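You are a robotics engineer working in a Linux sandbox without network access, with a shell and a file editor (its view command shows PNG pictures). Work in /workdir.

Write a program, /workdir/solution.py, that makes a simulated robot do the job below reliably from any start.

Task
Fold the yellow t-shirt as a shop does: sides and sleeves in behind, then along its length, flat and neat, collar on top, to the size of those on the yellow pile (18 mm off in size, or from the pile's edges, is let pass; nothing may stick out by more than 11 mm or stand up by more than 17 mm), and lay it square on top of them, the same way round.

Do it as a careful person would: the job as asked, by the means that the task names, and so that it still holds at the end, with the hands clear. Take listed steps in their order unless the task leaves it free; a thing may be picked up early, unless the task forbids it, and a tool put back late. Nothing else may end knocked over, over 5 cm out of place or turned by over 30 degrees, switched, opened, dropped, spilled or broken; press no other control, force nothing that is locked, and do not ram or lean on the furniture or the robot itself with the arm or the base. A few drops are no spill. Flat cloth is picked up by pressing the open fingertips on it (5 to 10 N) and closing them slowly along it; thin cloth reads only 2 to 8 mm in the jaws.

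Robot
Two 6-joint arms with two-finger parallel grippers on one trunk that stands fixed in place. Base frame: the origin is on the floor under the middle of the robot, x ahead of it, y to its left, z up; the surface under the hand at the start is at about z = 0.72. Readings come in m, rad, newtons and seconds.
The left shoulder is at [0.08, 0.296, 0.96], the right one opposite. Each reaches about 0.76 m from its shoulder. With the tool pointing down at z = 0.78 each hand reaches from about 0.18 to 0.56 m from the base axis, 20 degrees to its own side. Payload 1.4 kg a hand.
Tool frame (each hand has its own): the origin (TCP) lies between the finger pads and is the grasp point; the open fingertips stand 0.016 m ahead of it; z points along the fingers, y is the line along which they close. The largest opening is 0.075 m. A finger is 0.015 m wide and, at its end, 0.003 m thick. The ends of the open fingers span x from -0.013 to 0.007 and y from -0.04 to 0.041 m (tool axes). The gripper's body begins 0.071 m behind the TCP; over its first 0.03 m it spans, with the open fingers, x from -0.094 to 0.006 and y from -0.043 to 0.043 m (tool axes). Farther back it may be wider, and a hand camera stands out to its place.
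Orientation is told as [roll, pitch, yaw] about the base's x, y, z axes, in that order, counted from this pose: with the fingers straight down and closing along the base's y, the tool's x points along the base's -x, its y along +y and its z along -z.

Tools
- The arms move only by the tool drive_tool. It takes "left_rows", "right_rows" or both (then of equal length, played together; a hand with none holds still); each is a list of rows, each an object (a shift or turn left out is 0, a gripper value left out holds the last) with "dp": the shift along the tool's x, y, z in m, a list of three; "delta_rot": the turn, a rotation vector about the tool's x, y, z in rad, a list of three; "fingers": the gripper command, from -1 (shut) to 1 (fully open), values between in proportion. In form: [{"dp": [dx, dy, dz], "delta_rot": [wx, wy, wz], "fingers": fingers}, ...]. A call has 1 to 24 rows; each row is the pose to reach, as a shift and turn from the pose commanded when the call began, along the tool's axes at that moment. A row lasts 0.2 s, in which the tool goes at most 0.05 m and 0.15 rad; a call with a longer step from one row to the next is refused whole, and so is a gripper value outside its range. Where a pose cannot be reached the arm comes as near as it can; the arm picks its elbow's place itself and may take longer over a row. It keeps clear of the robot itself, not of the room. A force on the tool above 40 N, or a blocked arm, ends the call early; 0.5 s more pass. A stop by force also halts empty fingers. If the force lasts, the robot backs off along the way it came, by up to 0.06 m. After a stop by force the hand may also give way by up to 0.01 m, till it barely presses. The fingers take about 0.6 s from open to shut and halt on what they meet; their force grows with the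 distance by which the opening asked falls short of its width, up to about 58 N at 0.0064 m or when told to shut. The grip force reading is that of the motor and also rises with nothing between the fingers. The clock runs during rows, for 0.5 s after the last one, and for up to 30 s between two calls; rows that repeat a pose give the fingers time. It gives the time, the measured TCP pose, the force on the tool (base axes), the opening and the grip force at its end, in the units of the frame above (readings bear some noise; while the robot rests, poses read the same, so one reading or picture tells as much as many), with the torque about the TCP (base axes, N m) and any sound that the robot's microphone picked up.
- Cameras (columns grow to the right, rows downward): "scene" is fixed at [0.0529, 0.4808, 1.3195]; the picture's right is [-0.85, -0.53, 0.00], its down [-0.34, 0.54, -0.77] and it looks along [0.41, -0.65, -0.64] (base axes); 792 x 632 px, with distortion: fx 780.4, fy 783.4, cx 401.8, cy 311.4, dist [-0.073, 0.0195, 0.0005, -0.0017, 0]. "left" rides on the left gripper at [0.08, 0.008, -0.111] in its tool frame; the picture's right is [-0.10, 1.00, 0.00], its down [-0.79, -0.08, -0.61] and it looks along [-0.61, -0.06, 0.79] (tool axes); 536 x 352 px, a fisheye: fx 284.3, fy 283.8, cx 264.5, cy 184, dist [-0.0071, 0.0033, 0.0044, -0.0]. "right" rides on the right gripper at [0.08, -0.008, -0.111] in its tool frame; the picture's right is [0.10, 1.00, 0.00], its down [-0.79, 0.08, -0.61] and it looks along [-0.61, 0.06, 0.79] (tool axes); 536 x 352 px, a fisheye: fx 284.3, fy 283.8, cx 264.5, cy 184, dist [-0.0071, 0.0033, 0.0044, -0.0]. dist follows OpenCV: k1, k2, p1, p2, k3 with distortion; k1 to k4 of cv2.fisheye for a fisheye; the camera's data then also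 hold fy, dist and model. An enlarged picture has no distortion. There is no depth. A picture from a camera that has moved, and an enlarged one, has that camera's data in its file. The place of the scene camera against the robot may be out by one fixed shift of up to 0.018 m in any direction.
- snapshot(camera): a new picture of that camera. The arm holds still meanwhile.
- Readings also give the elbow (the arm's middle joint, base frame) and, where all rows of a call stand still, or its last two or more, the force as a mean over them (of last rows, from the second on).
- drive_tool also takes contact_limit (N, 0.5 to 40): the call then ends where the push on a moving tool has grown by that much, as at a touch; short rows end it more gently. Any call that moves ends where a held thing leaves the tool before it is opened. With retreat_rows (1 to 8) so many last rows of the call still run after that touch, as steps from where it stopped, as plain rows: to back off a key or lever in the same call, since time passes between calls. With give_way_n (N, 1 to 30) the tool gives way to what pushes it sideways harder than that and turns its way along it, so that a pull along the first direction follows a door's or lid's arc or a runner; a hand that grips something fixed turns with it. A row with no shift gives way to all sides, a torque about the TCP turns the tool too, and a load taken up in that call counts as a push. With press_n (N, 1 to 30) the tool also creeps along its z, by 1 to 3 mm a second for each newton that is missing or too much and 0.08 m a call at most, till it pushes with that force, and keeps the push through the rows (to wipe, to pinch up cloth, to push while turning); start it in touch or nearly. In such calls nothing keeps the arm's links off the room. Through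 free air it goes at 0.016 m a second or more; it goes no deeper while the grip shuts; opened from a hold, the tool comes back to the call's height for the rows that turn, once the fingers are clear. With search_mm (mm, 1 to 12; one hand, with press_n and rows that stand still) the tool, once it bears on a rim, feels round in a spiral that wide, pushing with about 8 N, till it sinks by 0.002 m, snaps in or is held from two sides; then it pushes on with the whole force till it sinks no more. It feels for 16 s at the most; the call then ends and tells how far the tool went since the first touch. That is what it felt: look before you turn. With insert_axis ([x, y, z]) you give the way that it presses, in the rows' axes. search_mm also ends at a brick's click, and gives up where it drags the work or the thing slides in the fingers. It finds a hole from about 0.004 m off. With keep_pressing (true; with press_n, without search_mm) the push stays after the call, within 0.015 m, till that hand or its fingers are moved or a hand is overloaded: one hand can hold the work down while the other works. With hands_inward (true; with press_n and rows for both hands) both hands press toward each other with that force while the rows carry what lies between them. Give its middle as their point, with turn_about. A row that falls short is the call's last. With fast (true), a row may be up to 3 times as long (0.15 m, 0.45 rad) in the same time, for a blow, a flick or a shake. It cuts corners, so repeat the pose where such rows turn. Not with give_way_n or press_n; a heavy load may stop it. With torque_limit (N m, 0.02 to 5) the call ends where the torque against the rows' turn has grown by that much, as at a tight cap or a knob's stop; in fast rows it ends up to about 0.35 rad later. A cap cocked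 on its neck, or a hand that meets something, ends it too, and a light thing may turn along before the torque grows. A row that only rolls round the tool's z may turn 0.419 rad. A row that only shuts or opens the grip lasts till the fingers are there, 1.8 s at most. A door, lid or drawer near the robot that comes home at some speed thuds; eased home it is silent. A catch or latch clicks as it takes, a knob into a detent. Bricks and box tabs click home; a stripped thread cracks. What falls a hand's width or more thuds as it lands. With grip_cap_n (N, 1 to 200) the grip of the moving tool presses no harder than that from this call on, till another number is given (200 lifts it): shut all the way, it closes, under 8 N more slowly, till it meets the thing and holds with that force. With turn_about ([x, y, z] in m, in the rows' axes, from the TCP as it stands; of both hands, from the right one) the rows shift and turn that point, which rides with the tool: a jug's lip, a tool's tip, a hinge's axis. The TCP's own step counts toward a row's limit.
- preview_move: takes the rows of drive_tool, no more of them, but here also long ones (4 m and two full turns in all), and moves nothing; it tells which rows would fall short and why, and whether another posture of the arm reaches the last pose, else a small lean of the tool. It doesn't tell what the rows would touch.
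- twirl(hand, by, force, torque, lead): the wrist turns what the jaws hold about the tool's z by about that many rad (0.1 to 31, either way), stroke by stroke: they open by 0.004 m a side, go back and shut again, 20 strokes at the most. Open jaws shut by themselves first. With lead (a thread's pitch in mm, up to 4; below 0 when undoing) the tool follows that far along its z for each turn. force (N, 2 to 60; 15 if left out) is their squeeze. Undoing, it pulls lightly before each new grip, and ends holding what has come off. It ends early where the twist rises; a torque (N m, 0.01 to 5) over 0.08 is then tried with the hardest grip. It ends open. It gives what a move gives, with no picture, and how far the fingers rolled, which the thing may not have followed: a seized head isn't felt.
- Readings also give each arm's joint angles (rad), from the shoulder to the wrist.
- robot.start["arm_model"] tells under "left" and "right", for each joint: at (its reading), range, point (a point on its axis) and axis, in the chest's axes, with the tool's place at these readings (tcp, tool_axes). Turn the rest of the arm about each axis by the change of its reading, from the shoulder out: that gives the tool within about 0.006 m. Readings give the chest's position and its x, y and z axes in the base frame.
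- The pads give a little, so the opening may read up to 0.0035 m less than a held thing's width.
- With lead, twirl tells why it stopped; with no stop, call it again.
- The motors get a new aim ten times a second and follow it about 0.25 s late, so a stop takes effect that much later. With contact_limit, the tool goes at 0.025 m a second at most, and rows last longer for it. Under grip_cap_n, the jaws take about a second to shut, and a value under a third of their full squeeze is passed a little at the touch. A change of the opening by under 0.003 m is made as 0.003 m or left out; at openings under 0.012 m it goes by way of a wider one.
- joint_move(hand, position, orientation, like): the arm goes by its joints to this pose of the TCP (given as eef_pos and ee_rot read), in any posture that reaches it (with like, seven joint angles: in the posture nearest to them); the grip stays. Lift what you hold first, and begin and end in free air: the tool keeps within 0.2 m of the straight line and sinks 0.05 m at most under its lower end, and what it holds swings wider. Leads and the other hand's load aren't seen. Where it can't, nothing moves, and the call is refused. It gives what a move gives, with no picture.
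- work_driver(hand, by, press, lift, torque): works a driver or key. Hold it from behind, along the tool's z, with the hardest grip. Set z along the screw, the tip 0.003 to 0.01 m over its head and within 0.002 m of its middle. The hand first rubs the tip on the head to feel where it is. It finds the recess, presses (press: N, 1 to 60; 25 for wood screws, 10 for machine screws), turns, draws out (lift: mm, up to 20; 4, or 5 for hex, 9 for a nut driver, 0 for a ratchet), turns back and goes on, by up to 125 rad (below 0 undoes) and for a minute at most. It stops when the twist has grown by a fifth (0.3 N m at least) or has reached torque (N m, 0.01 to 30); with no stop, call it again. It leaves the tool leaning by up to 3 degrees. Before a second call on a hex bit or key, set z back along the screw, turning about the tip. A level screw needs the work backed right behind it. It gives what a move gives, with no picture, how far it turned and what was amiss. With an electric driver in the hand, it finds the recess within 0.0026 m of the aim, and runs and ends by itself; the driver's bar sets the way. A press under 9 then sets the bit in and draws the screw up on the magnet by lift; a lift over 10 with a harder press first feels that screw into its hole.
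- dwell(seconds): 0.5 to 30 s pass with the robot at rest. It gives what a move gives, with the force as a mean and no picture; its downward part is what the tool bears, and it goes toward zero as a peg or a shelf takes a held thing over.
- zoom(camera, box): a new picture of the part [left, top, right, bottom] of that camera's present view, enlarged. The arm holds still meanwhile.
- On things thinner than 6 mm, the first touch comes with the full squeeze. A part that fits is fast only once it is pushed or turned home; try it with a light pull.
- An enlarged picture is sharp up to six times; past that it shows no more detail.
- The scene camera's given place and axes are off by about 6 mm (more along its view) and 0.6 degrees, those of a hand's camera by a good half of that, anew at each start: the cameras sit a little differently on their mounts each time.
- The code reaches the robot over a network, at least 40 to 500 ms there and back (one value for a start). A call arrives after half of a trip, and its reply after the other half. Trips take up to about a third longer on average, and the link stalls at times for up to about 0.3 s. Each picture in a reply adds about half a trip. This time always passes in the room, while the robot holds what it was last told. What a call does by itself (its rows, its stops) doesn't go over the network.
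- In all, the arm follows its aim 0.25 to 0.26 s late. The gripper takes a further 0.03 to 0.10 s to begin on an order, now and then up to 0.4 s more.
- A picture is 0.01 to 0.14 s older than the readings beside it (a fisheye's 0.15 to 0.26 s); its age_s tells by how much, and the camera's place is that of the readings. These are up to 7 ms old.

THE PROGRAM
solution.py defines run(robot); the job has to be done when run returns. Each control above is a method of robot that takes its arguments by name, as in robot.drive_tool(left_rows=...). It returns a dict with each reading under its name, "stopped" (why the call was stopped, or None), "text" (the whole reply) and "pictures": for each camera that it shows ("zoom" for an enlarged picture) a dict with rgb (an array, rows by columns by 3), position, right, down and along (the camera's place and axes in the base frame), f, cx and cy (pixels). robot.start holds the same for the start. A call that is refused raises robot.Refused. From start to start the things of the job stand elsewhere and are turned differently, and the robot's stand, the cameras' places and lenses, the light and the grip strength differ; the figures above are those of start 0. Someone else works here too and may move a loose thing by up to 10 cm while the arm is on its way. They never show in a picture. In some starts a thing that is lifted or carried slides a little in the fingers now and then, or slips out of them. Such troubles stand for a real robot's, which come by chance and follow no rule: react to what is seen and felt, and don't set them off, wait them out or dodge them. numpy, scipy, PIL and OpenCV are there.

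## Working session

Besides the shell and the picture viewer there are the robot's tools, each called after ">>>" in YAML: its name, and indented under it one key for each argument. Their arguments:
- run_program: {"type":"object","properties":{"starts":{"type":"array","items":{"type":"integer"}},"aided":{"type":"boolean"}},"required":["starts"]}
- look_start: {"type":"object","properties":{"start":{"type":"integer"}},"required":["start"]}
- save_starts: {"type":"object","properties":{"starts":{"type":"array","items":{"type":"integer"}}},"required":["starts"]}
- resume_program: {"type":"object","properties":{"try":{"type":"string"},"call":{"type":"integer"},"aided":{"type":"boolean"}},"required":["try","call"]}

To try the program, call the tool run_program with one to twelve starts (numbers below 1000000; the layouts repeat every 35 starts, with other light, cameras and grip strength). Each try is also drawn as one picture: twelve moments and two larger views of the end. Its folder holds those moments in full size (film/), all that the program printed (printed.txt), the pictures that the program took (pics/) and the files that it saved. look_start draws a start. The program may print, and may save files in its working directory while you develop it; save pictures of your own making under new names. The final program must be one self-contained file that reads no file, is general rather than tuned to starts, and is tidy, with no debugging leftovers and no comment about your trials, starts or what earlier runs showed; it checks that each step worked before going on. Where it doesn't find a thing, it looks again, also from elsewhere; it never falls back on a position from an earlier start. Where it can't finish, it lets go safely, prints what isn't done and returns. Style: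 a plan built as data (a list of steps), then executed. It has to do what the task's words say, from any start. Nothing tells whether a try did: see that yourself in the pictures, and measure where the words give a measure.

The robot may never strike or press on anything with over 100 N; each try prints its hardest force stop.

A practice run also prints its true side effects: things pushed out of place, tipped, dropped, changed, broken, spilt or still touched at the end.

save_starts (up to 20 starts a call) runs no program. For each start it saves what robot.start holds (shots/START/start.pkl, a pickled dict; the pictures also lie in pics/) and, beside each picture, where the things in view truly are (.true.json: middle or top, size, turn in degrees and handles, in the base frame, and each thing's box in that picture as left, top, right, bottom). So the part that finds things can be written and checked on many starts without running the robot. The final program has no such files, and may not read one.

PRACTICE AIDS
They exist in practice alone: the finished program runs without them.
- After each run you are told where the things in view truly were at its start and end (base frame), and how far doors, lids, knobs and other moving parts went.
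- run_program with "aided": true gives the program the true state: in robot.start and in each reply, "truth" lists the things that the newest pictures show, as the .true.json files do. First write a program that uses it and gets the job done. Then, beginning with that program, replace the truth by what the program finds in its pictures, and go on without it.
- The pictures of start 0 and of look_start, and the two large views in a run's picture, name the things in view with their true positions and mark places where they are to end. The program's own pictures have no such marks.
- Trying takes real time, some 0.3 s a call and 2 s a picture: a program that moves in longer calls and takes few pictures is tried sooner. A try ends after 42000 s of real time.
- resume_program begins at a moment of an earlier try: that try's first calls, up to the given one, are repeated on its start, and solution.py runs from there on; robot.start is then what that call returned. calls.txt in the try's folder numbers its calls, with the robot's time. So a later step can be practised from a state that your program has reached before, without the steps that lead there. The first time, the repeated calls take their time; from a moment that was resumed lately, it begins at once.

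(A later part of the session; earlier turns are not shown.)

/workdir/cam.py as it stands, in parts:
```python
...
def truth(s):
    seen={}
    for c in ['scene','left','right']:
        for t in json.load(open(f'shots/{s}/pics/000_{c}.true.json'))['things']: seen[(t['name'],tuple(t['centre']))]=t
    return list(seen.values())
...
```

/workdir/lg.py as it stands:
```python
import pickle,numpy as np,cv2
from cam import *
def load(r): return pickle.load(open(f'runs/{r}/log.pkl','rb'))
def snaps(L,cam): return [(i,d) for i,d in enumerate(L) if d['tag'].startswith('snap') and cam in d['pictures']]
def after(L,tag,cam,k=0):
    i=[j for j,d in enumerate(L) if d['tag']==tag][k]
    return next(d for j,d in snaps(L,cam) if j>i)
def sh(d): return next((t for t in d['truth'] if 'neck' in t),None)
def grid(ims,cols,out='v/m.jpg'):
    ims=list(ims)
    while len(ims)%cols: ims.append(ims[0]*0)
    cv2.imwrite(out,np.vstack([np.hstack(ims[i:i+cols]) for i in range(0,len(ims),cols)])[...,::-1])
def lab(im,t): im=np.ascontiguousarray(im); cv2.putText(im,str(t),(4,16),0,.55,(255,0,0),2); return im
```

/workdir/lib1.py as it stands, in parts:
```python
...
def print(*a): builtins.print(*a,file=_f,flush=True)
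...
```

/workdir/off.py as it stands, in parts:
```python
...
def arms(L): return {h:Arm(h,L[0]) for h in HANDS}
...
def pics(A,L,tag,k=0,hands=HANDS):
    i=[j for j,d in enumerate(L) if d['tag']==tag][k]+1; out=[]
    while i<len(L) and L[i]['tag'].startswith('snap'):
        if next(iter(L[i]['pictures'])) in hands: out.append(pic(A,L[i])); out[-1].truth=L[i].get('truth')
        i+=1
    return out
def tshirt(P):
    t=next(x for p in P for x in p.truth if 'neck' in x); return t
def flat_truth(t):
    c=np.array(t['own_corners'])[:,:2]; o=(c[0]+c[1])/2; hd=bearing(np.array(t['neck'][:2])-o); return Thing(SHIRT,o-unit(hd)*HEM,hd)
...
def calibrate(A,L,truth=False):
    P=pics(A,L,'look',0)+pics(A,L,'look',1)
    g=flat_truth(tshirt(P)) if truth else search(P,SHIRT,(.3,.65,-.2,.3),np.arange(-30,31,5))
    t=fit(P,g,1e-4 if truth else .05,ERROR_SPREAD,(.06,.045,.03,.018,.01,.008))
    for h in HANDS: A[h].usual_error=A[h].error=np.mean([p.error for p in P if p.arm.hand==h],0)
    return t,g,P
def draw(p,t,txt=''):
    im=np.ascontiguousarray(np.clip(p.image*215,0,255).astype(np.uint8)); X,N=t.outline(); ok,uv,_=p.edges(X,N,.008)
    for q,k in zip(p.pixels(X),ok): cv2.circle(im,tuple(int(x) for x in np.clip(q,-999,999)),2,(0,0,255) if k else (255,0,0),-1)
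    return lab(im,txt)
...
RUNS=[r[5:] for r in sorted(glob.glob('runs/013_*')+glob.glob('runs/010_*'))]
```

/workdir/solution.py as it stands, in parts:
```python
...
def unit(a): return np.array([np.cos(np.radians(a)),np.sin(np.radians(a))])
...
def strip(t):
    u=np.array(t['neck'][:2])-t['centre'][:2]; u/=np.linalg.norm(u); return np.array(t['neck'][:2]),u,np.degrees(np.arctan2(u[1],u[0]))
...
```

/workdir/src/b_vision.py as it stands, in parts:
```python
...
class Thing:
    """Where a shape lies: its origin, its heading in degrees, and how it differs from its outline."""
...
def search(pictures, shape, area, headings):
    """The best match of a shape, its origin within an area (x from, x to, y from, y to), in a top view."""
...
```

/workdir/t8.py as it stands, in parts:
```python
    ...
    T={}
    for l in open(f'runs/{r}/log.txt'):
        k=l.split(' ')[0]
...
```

View /workdir/v/m.jpg

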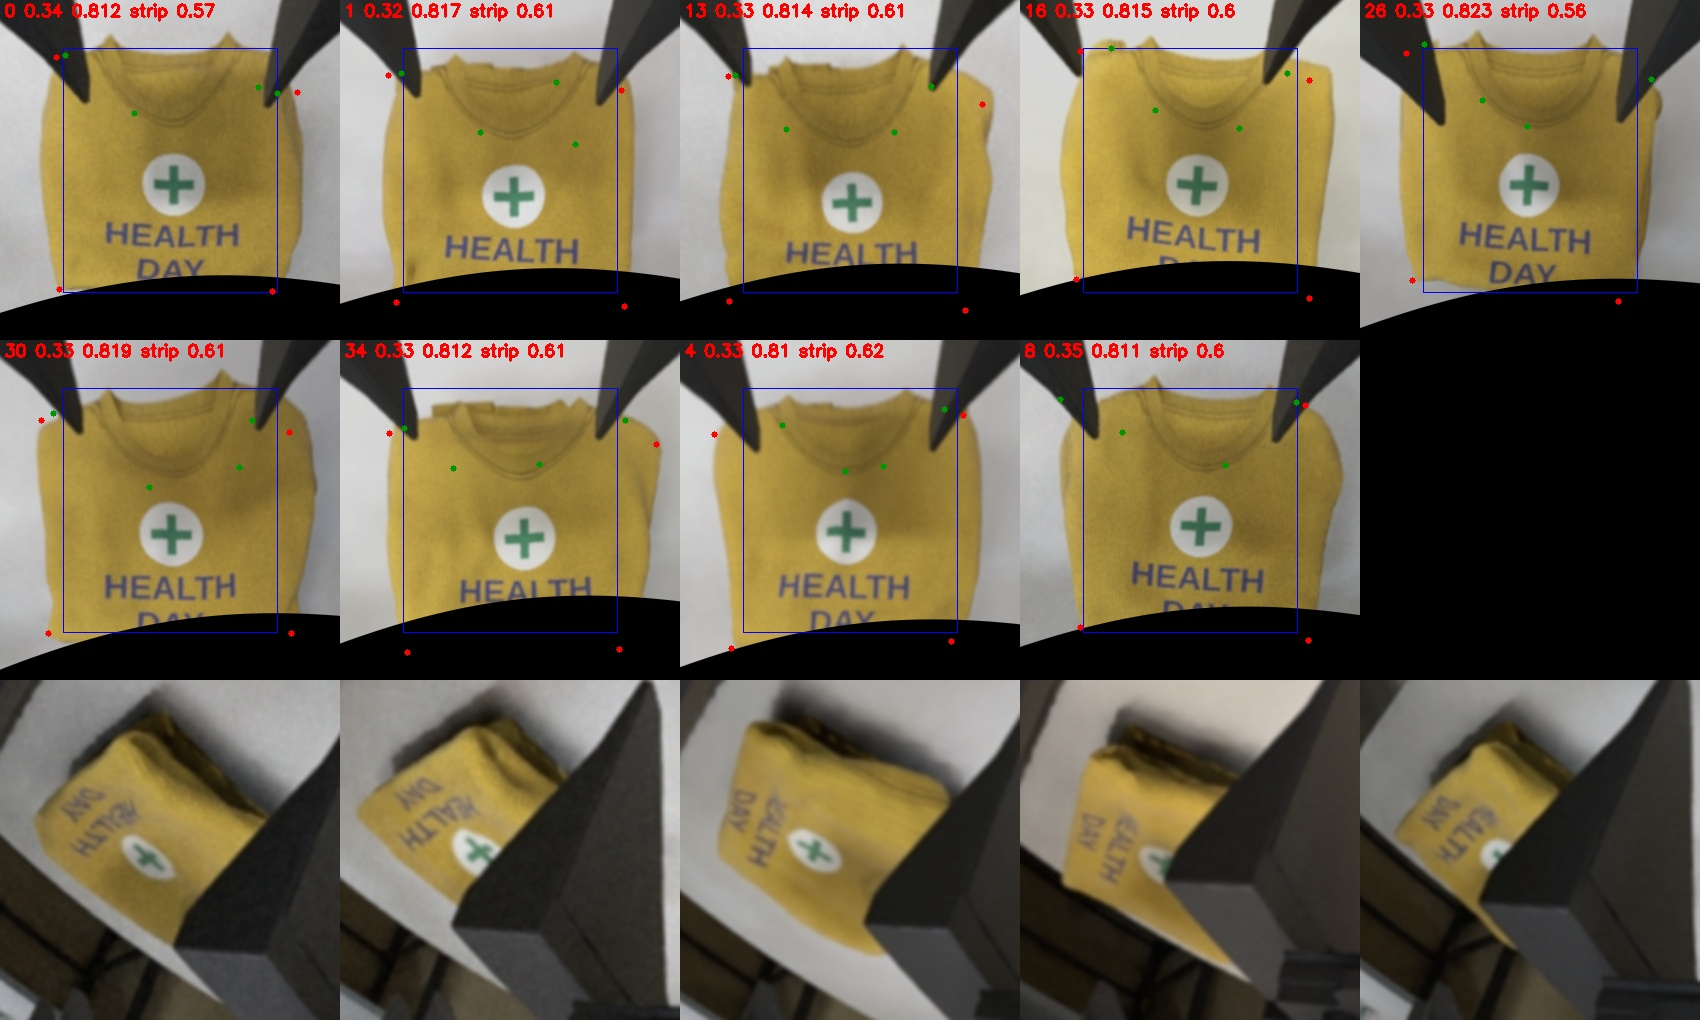

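```bash
cd /workdir; for s in 3 7 19; do echo == $s; awk '/^press/{c++} c==1' runs/013_start$s/log.txt | head -14 | cut -c1-330; done; python3 - <<'E'
import pickle
L=pickle.load(open('/workdir/runs/013_start7/log.pkl','rb'))
d=[d for d in L if d['tag']=='turn'][0]; print(d['text'][-900:]); print(d['left_joint angles'])
d=[d for d in L if d['tag']=='press'][0]; print(d['left_joint angles'],d['left_eef_pos'],d['left_ee_rot'])
E
for s in 0 1 4 8; do grep -A2 -E '^(press)' runs/013_start$s/log.txt | grep tip | awk '{print $1,$5,$6}' | tr '\n' ' '; echo; done
```

```text
== 3
press t=9.2 real=89 
     left tip [0.6333 0.0776 0.74  ] err [ 2.8 -1.3 -9.3] rerr [0.1 0.3 0.1] F [2.4, 0.0, -0.2] open 0.0499 0.1
     right tip [ 0.3366 -0.1701  0.7293] err [ 0.   0.1 -8.1] rerr [0. 0. 0.] F [-1.1, 0.5, 0.7] open 0.0499 0.1
turn t=10.2 real=131 
     left tip [0.6352 0.0772 0.7408] err [154.9 -27.2  -0.7] rerr [  4.1 -28.7 -55.9] F [-2.5, 0.5, 2.1] open 0.0499 0.0
     right tip [ 0.3374 -0.1727  0.7268] err [-188.8   93.9   -2.5] rerr [  0.   -0.1 -57.8] F [-1.4, -0.1, 0.7] open 0.0499 0.1
    >> left hand out of reach, approached as far as the arm can: row 1 (row 1: the arm is stretched; short by 0.002 m and 0.035 rad)
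up t=11.3 real=188 
     left tip [0.6377 0.0767 0.7634] err [  2.3  -0.4 -37.6] rerr [-0.3 -0.9  0. ] F [-1.2, 1.1, 1.9] open 0.0499 0.1
     right tip [ 0.3373 -0.1729  0.7558] err [ -0.1  -0.2 -31. ] rerr [0.  0.1 0. ] F [-0.1, -0.2, -2.4] open 0.0499 0.0
    >> left hand out of reach, approached as far as the arm can: row 1 (row 1: the arm is stretched; short by 0.01 m and 0.0 rad)
look t=13.6 real=195 
     left tip [0.3287 0.1263 0.9625] err [-0.9 -1.2 -1.5] rerr [ 1.1  1.6 -0.1] F [-0.9, -0.3, -1.5] open 0.0499 0.0
     right tip [ 0.2607 -0.2319  0.9657] err [0.7 0.9 1.7] rerr [-0.1  0.1 -0.1] F [-1.2, -0.8, -2.2] open 0.0499 0.1
== 7
press t=10.1 real=111 
     left tip [0.6251 0.2841 0.7294] err [  3.1   0.2 -12.2] rerr [0. 0. 0.] F [2.6, -0.1, -0.9] open 0.05 0.2
     right tip [0.3568 0.0066 0.7246] err [ -0.2   0.3 -10.8] rerr [0. 0. 0.] F [-3.5, -2.6, 2.6] open 0.05 0.0
turn t=12.1 real=334 
     left tip [0.6066 0.2966 0.7257] err [133.2  -7.4  -4.1] rerr [  5.  -11.5 -44.8] F [3.0, -1.6, 0.3] open 0.05 0.3
     right tip [ 0.3825 -0.0209  0.7223] err [-144.5   56.3   -2.2] rerr [ -0.5   8.9 -42.5] F [-4.9, -2.2, 6.7] open 0.05 0.0
    >> left hand out of reach, approached as far as the arm can: row 5 (row 5: the arm can't take that pose from this posture; short by 0.01 m and 0.07 rad)
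up t=13.4 real=445 
     left tip [0.5992 0.2964 0.7494] err [ -7.   -0.3 -36.2] rerr [0.1 1.3 0. ] F [1.7, -0.3, -1.8] open 0.05 0.0
     right tip [ 0.3832 -0.0219  0.7772] err [ 0.4 -0.8 -5.1] rerr [-0.7 -0.9  0.3] F [-0.6, 1.4, -1.2] open 0.05 0.0
    >> left hand out of reach, approached as far as the arm can: row 2 (row 2: the arm can't take that pose from this posture; short by 0.032 m and 0.0 rad)
look t=15.7 real=451 
     left tip [0.3313 0.3157 0.96  ] err [ 1.  -3.1 -4. ] rerr [ 0.1 -1.   0.4] F [3.0, -0.9, 0.9] open 0.05 0.1
     right tip [ 0.2624 -0.0412  0.9646] err [2.3 0.1 0.6] rerr [-0.2 -0.2  0. ] F [2.0, 3.1, 0.1] open 0.05 0.0
== 19
press t=8.1 real=94 
     left tip [0.4981 0.1719 0.7247] err [  0.    0.7 -10.5] rerr [-0.   0.1  0. ] F [-0.8, 0.9, 1.6] open 0.05 0.1
     right tip [ 0.2648 -0.1278  0.7318] err [-0.2  0.  -6.8] rerr [ 0.  -0.   0.1] F [-0.7, 0.8, 1.3] open 0.05 0.1
turn t=11.9 real=510 
     left tip [0.4048 0.1813 0.7204] err [ 5.  -1.  -4.3] rerr [-0.5 -0.9 -0.2] F [3.4, 0.3, 9.4] open 0.0499 0.1
     right tip [ 0.4547 -0.1977  0.7206] err [-10.5  -1.3 -11.2] rerr [-0.1  2.2 -0.8] F [-3.5, -1.2, 5.3] open 0.0502 0.6
up t=13.1 real=616 
     left tip [0.3985 0.1813 0.7757] err [-6.   0.  -4.7] rerr [ 0.2  1.1 -0.1] F [0.5, 0.0, -2.1] open 0.05 0.0
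     right tip [ 0.4619 -0.194   0.7738] err [ 6.6  3.6 -6.8] rerr [ 0.4 -2.   0.2] F [0.1, 0.1, -2.0] open 0.05 0.0
look t=14.9 real=621 
     left tip [0.3318 0.1971 0.9672] err [ 1.8 -2.2  3.2] rerr [ 0.4 -0.2  0.6] F [-3.6, 1.6, -1.1] open 0.05 0.1
     right tip [ 0.2594 -0.1657  0.9641] err [-0.6 -4.8  0.1] rerr [-0.5  0.   0.4] F [0.0, -1.0, -0.7] open 0.05 0.2
{'name': 'yellow t-shirt', 'centre': [0.447, -0.004, 0.722], 'corners': [[0.367, -0.308, 0.722], [0.717, -0.137, 0.722], [0.366, 0.284, 0.722], [0.134, -0.028, 0.722]], 'top_z': 0.729, 'own_corners': [[0.134, -0.028, 0.722], [0.367, -0.308, 0.722], [0.717, -0.137, 0.722], [0.366, 0.284, 0.722]], 'lies_open': 1.0, 'neck': [0.617,
cy 0
016, -0.213, 0.089]
left_force: [3.0, -1.6, 0.3]
left_torque: [-0.05, 0.11, 0.0]
left_opening: 0.05
left_grip_force: 0.3
left_joint angles: [0.0, 1.478, 0.0, 0.328, 1.122, 1.573, 0.087]
left_elbow: [0.3428, 0.3001, 0.9838]
left hand out of reach, approached as far as the arm can: row 5 (row 5: the arm can't take that pose from this posture; short by 0.01 m and 0.07 rad)
right_eef_pos: [0.3829, -0.0211, 0.7383]
right_ee_rot: [0.017, 0.021, 0.138]
right_force: [-4.9, -2.2, 6.7]
right_torque: [0.07, -0.01, 0.01]
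right_opening: 0.05
right_grip_force: 0.0
right_joint angles: [0.651, 1.021, 0.0, 1.286, 0.845, 1.546, 0.515]
right_elbow: [0.2551, -0.1512, 1.098]
left joints allow a turn about the tool's z of: [2.094, -1.92]
right joints allow a turn about the tool's z of: [1.571, -2.618]
chest position: [0.0002, 0.0001, 0.96]
chest axes: [[1.0, 0.0, 0.0001], [0.0, 1.0, 0.0], [-0.0001, 0.0, 1.0]]
[0.0, 1.478, 0.0, 0.328, 1.122, 1.573, 0.087]
[0.028, 1.391, 0.0, 0.497, 0.951, 1.566, -0.03] [0.6203, 0.2843, 0.7447] [0.003, -0.302, -0.061]
left 0.7276] err right -0.0382 0.7272] left 0.7229] err right -0.006 0.7227] left 0.7303] err right -0.0606 0.7299] right -0.3424 0.7802] left 0.7274] err right 0.7273] err 
left 0.7255] err right -0.1008 0.7283] left 0.7212] err right -0.0729 0.7232] left 0.7297] err right -0.1126 0.7293] right -0.462 0.7759] right -0.1687 0.7757] left 0.7268] err right 0.7281] err 
left 0.7244] err right -0.0567 0.7284] left 0.7219] err right -0.0088 0.7223] left 0.7291] err right -0.1125 0.7298] right -0.4033 0.7798] left 0.7248] err right 0.7274] err 
left 0.7266] err right -0.0252 0.7269] left 0.7254] err right 0.7255] err left 0.7306] err right -0.0852 0.7303] right -0.3683 0.7752] left 0.7259] err right 0.7259] err 
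```

```bash
cd /workdir; grep -n -E "lay1|lay2|lay3|def W|lift=" runs/010_start0/solution.py | cut -c1-260; cat > t11.py <<'E'
from off import *
ims=[]
for r in [r for r in RUNS if r.startswith('010')]:
    L=load(r); A=arms(L); tags=[d['tag'] for d in L]
    if 'open' not in tags: continue
    V=open(f'runs/{r}/log.txt').readline().strip(); calibrate(A,L,True); last=[t for t in tags if not t.startswith('snap')][-1]
    P=pics(A,L,last,-1); T=tshirt(P); nk=np.array(T['neck'][:2]); g=search(P,STRIP,(.3,.5,-.15,.25),np.arange(70,106,5)); t=fit(P,g); f=t.form*1e3
    oc=np.array(T['own_corners'])[:,:2]
    print(r[9:],V,last,'L',f[:3],'R',f[3:6],'w',210+f[:3]+f[3:6],T['top_z'])
    Q=pics(A,L,'lay1'); d=L[tags.index('lay1')]; m=(np.array(d['left_eef_pos'])+d['right_eef_pos'])[:2]/2
    n=unit(-3); g=Thing(FLAP,t.place+n*(.184+.03)+unit(t.heading)*0,87); 
    fl=fit(Q[1:],g,.04,reaches=(.06,.04,.02,.01)); print('     flap',fl.edge_count,round(fl.agreement,2),'hd',round(fl.heading,1),'hem corner',fl.at(HEM,.184)*1e3,'truth at end',oc[1]*1e3,'tip',fl.at(.1395,.286)*1e3,oc[2]*1e3)
    if len(ims)<8: ims+=[draw(p,fl,r) for p in Q]
grid(ims,4); im=cv2.imread('v/m.jpg'); cv2.imwrite('v/m.jpg',cv2.resize(im,None,fx=.8,fy=.8))
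E
python3 t11.py
```

```text
145:    def W(s,h,lean): return [*(c0+n*s),.722+h,hd,lean,sp,8,0]
146:    lift=spline([[*m,.727,psi,0,sp,tl,0],[m[0]+.015,m[1]-.01,.82,psi+3,8,sp,tl,0],[(m[0]+c0[0])/2+.02,(m[1]+cy)/2,1.0,(psi+hd)/2,26,sp,tl/2+8,4],W(0,.425,42)],16)
147:    lay1=spline([W(0,.425,42),W(.02,.385,40),W(.19,.215,28)],10)
148:    lay2=spline([W(.19,.215,28),W(e+.125,.125,25),W(e+.022,.035,25),W(e,.014,25)],11)
149:    return a,bb,psi,tl,[barpath(ch,c) for c in (lift,lay1,lay2)],n
176:    b.play(P[1],'lay1'); b.snap('left','right')
177:    b.play(P[2],'lay2'); b.snap('left','right')
185:    def W(s,h,lean): return [*(c+d*s),.782+h,pp-90,0,-lean]Traceback (most recent call last):
  File "/workdir/t11.py", line 6, in <module>
    V=open(f'runs/{r}/log.txt').readline().strip(); calibrate(A,L,True); last=[t for t in tags if not t.startswith('snap')][-1]
      ~~~~^^^^^^^^^^^^^^^^^^^^^
FileNotFoundError: [Errno 2] No such file or directory: 'runs/010_start0/log.txt'
```

View /workdir/v/m.jpg

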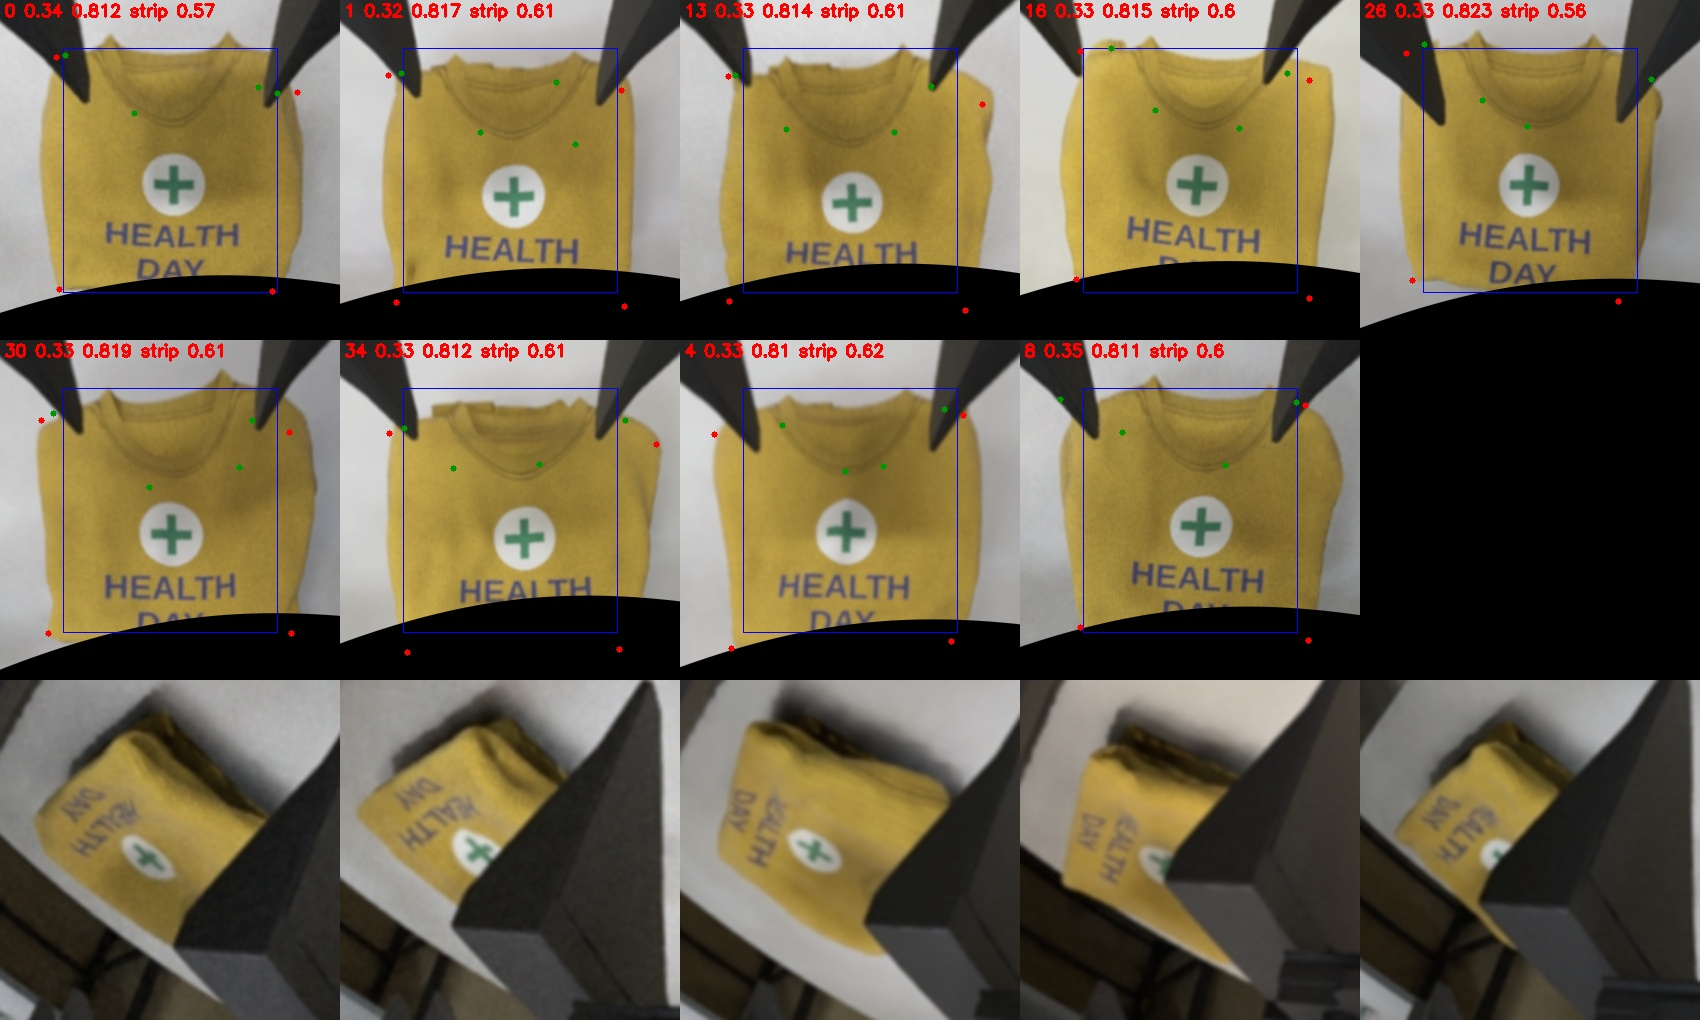

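```bash
cd /workdir; sed -i "s#runs/{r}/log.txt#runs/{r}/printed.txt#" t11.py; sed -i "s/last=\[t for t in tags if not t.startswith('snap')\]\[-1\]/last=tags[tags.index('open')+1]/; s/P=pics(A,L,last,-1)/P=pics(A,L,last,tags[:tags.index('open')].count(last))/" t11.py; python3 t11.py
```

```text
0 {'ro': 0, 'rF': 3, 'op': 0.03, 'n': 2, 'e': -0.03, 'hd': 87, 'op3': 0.04, 'F': 5, 'lean': 15} up L [5.1 9.8 5. ] R [-20.1  -9.6 -10.2] w [195.  210.1 204.9] 0.743
     flap 38 0.97 hd 85.4 hem corner [ 441.2 -220.6] truth at end [ 415. -214.] tip [370.6 169.4] [353. 151.]
1 {'ro': 0.04, 'rF': 3, 'op': 0.03, 'n': 4, 'e': -0.03, 'hd': 87, 'op3': 0.06, 'F': 5, 'lean': 15} up L [17.6 13.2  9.1] R [-24.9 -12.3  -7.7] w [202.7 210.9 211.3] 0.741
     flap 37 1.0 hd 84.2 hem corner [ 433.2 -248.4] truth at end [ 411. -243.] tip [370.2 142.9] [363. 125.]
16 {'ro': 0.04, 'rF': 3, 'op': 0.03, 'n': 4, 'e': -0.04, 'hd': 87, 'op3': 0.04, 'F': 8, 'lean': 15} up L [18.9 19.1  4.6] R [-14.6  -9.8  -9. ] w [214.3 219.4 205.6] 0.744
     flap 35 0.92 hd 86.4 hem corner [ 435.  -152.2] truth at end [ 411. -137.] tip [356.9 236.3] [370. 213.]
26 {'ro': 0, 'rF': 5, 'op': 0.045, 'n': 4, 'e': -0.05, 'hd': 87, 'op3': 0.04, 'F': 8, 'lean': 15} up L [-8.3  4.7  8.5] R [-4.4 12.2  1.8] w [197.3 226.9 220.3] 0.743
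     flap 33 0.97 hd 86.1 hem corner [ 447.8 -210.4] truth at end [ 403. -185.] tip [372.2 178.7] [378. 164.]
3 {'ro': 0.075, 'rF': 3, 'op': 0.045, 'n': 2, 'e': -0.03, 'hd': 87, 'op3': 0.075, 'F': 5, 'lean': 15} up L [-5.7  6.7 16.1] R [ -6.8  -9.2 -15. ] w [197.5 207.5 211.1] 0.744
     flap 34 0.83 hd 87.5 hem corner [ 437.2 -285.6] truth at end [ 415. -285.] tip [352.1 101.5] [386.  69.]
30 {'ro': 0.04, 'rF': 5, 'op': 0.06, 'n': 2, 'e': -0.05, 'hd': 87, 'op3': 0.06, 'F': 8, 'lean': 15} up L [13.9  3.5  1.5] R [ 8.  24.  26.9] w [231.9 237.5 238.3] 0.743
     flap 2 0.04 hd 90.0 hem corner [ 414.5 -281.4] truth at end [ 436. -248.] tip [312.4 101.6] [381. 126.]
34 {'ro': 0.075, 'rF': 5, 'op': 0.06, 'n': 4, 'e': -0.05, 'hd': 87, 'op3': 0.075, 'F': 8, 'lean': 15} up L [16.7 16.8 19.4] R [-10.5  12.2  13. ] w [216.2 239.  242.4] 0.745
     flap 29 0.94 hd 81.3 hem corner [ 428.5 -198.1] truth at end [ 413. -184.] tip [385.6 195.9] [377. 195.]
7 {'ro': 0.04, 'rF': 5, 'op': 0.06, 'n': 2, 'e': -0.04, 'hd': 87, 'op3': 0.075, 'F': 5, 'lean': 15} up L [ 4.4  3.1 -1.8] R [3.4 7.7 8.2] w [217.9 220.8 216.4] 0.742
     flap 33 0.94 hd 84.5 hem corner [ 443.1 -144.5] truth at end [ 429. -149.] tip [378.3 246.5] [366. 212.]
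8 {'ro': 0.075, 'rF': 5, 'op': 0.06, 'n': 4, 'e': -0.04, 'hd': 87, 'op3': 0.04, 'F': 5, 'lean': 15} up L [19.4  9.6  0.1] R [-0.1  9.8 17. ] w [229.3 229.4 227. ] 0.741
     flap 37 1.0 hd 83.3 hem corner [ 441.3 -228.7] truth at end [ 424. -224.] tip [384.5 163.5] [377. 149.]
```

View /workdir/v/m.jpg

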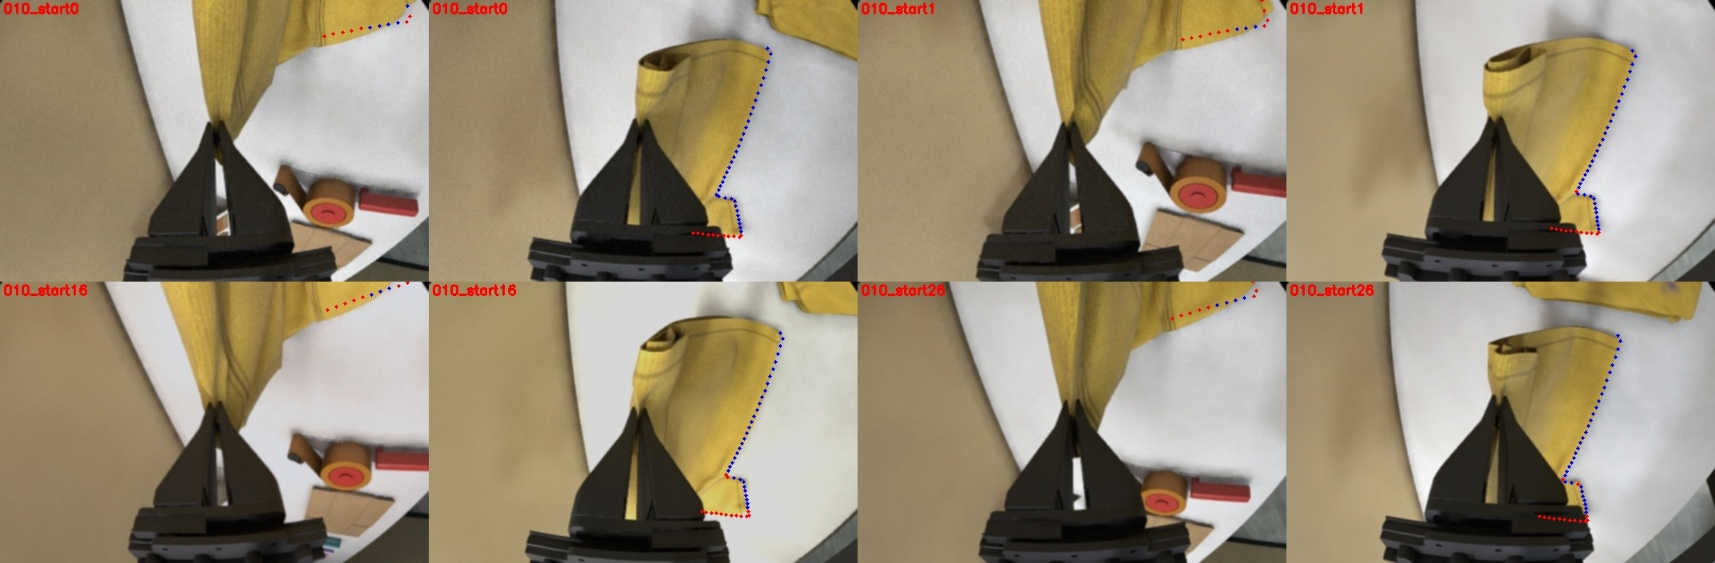

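```bash
cd /workdir; python3 - <<'E'
from off import *
from cam import truth
for s in range(35):
    T=truth(s); t=[x for x in T if 'neck' in x][0]; S=flat_truth(t); P=[x for x in T if x['name'].startswith('folded')]; p=max(P,key=lambda x:x['centre'][2]) if P else None
    G=[x for x in T if 'tape' in x['name']]
    if p is None: print(s,'no pile'); continue
    h=p['yaw']+90; left=p['centre'][1]+.115*np.cos(np.radians(h))+.122*abs(np.sin(np.radians(h)))
    print(s,'shirt %.3f %.3f %3.0f'%(*S.place,S.heading),'pile %.3f %.3f %3.0f'%(*p['centre'][:2],h),'gap %.3f'%(S.place[1]-left),'tape',[(g['centre'][:2],g['yaw']) for g in G])
E
```

```text
0 shirt 0.453 0.073  -4 pile 0.345 -0.345  -3 gap 0.296 tape [([0.364, 0.514], 10.0)]
1 shirt 0.444 0.003  -6 pile 0.438 -0.461  -5 gap 0.339 tape [([0.364, 0.414], 10.0)]
2 shirt 0.464 0.043   6 pile 0.418 -0.409  -5 gap 0.327 tape []
3 shirt 0.490 -0.071  -8 pile 0.475 -0.548   2 gap 0.358 tape [([0.414, 0.364], 10.0)]
4 shirt 0.417 0.064   0 pile 0.310 -0.403   0 gap 0.352 tape [([0.364, 0.464], 10.0)]
5 shirt 0.404 -0.006  -1 pile 0.328 -0.399  14 gap 0.252 tape [([0.364, 0.464], 10.0)]
6 shirt 0.421 0.103   0 pile 0.469 -0.378   5 gap 0.356 tape []
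7 shirt 0.504 0.119  -3 pile 0.405 -0.291  -6 gap 0.283 tape [([0.414, 0.564], 10.0)]
8 shirt 0.522 0.093  -1 pile 0.352 -0.369   3 gap 0.341 tape [([0.414, 0.514], 10.0)]
9 no pile
10 shirt 0.481 -0.004   3 pile 0.416 -0.480  -1 gap 0.358 tape [([0.364, 0.414], 10.0)]
11 shirt 0.451 0.026  -9 pile 0.359 -0.447  -1 gap 0.356 tape [([0.364, 0.464], 10.0)]
12 shirt 0.463 -0.028   3 pile 0.442 -0.472   9 gap 0.311 tape []
13 shirt 0.455 -0.070  -3 pile 0.343 -0.514  14 gap 0.303 tape [([0.364, 0.364], 10.0)]
14 shirt 0.450 0.064   2 pile 0.336 -0.340  -2 gap 0.285 tape [([0.364, 0.514], 10.0)]
15 shirt 0.457 -0.069  -2 pile 0.333 -0.498  -2 gap 0.310 tape [([0.364, 0.364], 10.0)]
16 shirt 0.442 0.095  -0 pile 0.355 -0.312  16 gap 0.263 tape [([0.364, 0.564], 10.0)]
17 shirt 0.433 0.064   4 pile 0.325 -0.448  -4 gap 0.389 tape [([0.364, 0.464], 10.0)]
18 shirt 0.452 0.053  -2 pile 0.326 -0.405  -4 gap 0.335 tape [([0.364, 0.464], 10.0)]
19 shirt 0.401 -0.001   2 pile 0.347 -0.449  14 gap 0.306 tape [([0.364, 0.414], 10.0)]
20 shirt 0.450 0.042   9 pile 0.366 -0.451   2 gap 0.374 tape [([0.364, 0.464], 10.0)]
21 shirt 0.452 0.096  -3 pile 0.433 -0.379   3 gap 0.354 tape [([0.364, 0.514], 10.0)]
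22 shirt 0.467 0.022  -4 pile 0.315 -0.384 -10 gap 0.272 tape [([0.364, 0.464], 10.0)]
23 shirt 0.464 0.047   1 pile 0.354 -0.401  11 gap 0.312 tape [([0.364, 0.464], 10.0)]
24 shirt 0.427 0.090   3 pile 0.357 -0.349 -14 gap 0.297 tape [([0.364, 0.514], 10.0)]
25 shirt 0.439 0.023   6 pile 0.365 -0.403   8 gap 0.295 tape []
26 shirt 0.465 0.152   1 pile 0.483 -0.343   4 gap 0.372 tape [([0.414, 0.564], 10.0)]
27 shirt 0.459 0.025  -2 pile 0.383 -0.418  -3 gap 0.322 tape [([0.364, 0.464], 10.0)]
28 shirt 0.471 0.041  -7 pile 0.314 -0.410  -6 gap 0.324 tape [([0.364, 0.464], 10.0)]
29 no pile
30 shirt 0.459 -0.041  -4 pile 0.396 -0.445 -16 gap 0.260 tape []
31 shirt 0.506 0.094   6 pile 0.370 -0.311  -5 gap 0.280 tape [([0.414, 0.514], 10.0)]
32 shirt 0.434 0.037   6 pile 0.321 -0.368  -7 gap 0.276 tape [([0.364, 0.464], 10.0)]
33 shirt 0.476 0.100  -5 pile 0.353 -0.329   3 gap 0.307 tape [([0.414, 0.514], 10.0)]
34 shirt 0.423 0.097   2 pile 0.316 -0.333  -6 gap 0.303 tape [([0.364, 0.514], 10.0)]
```

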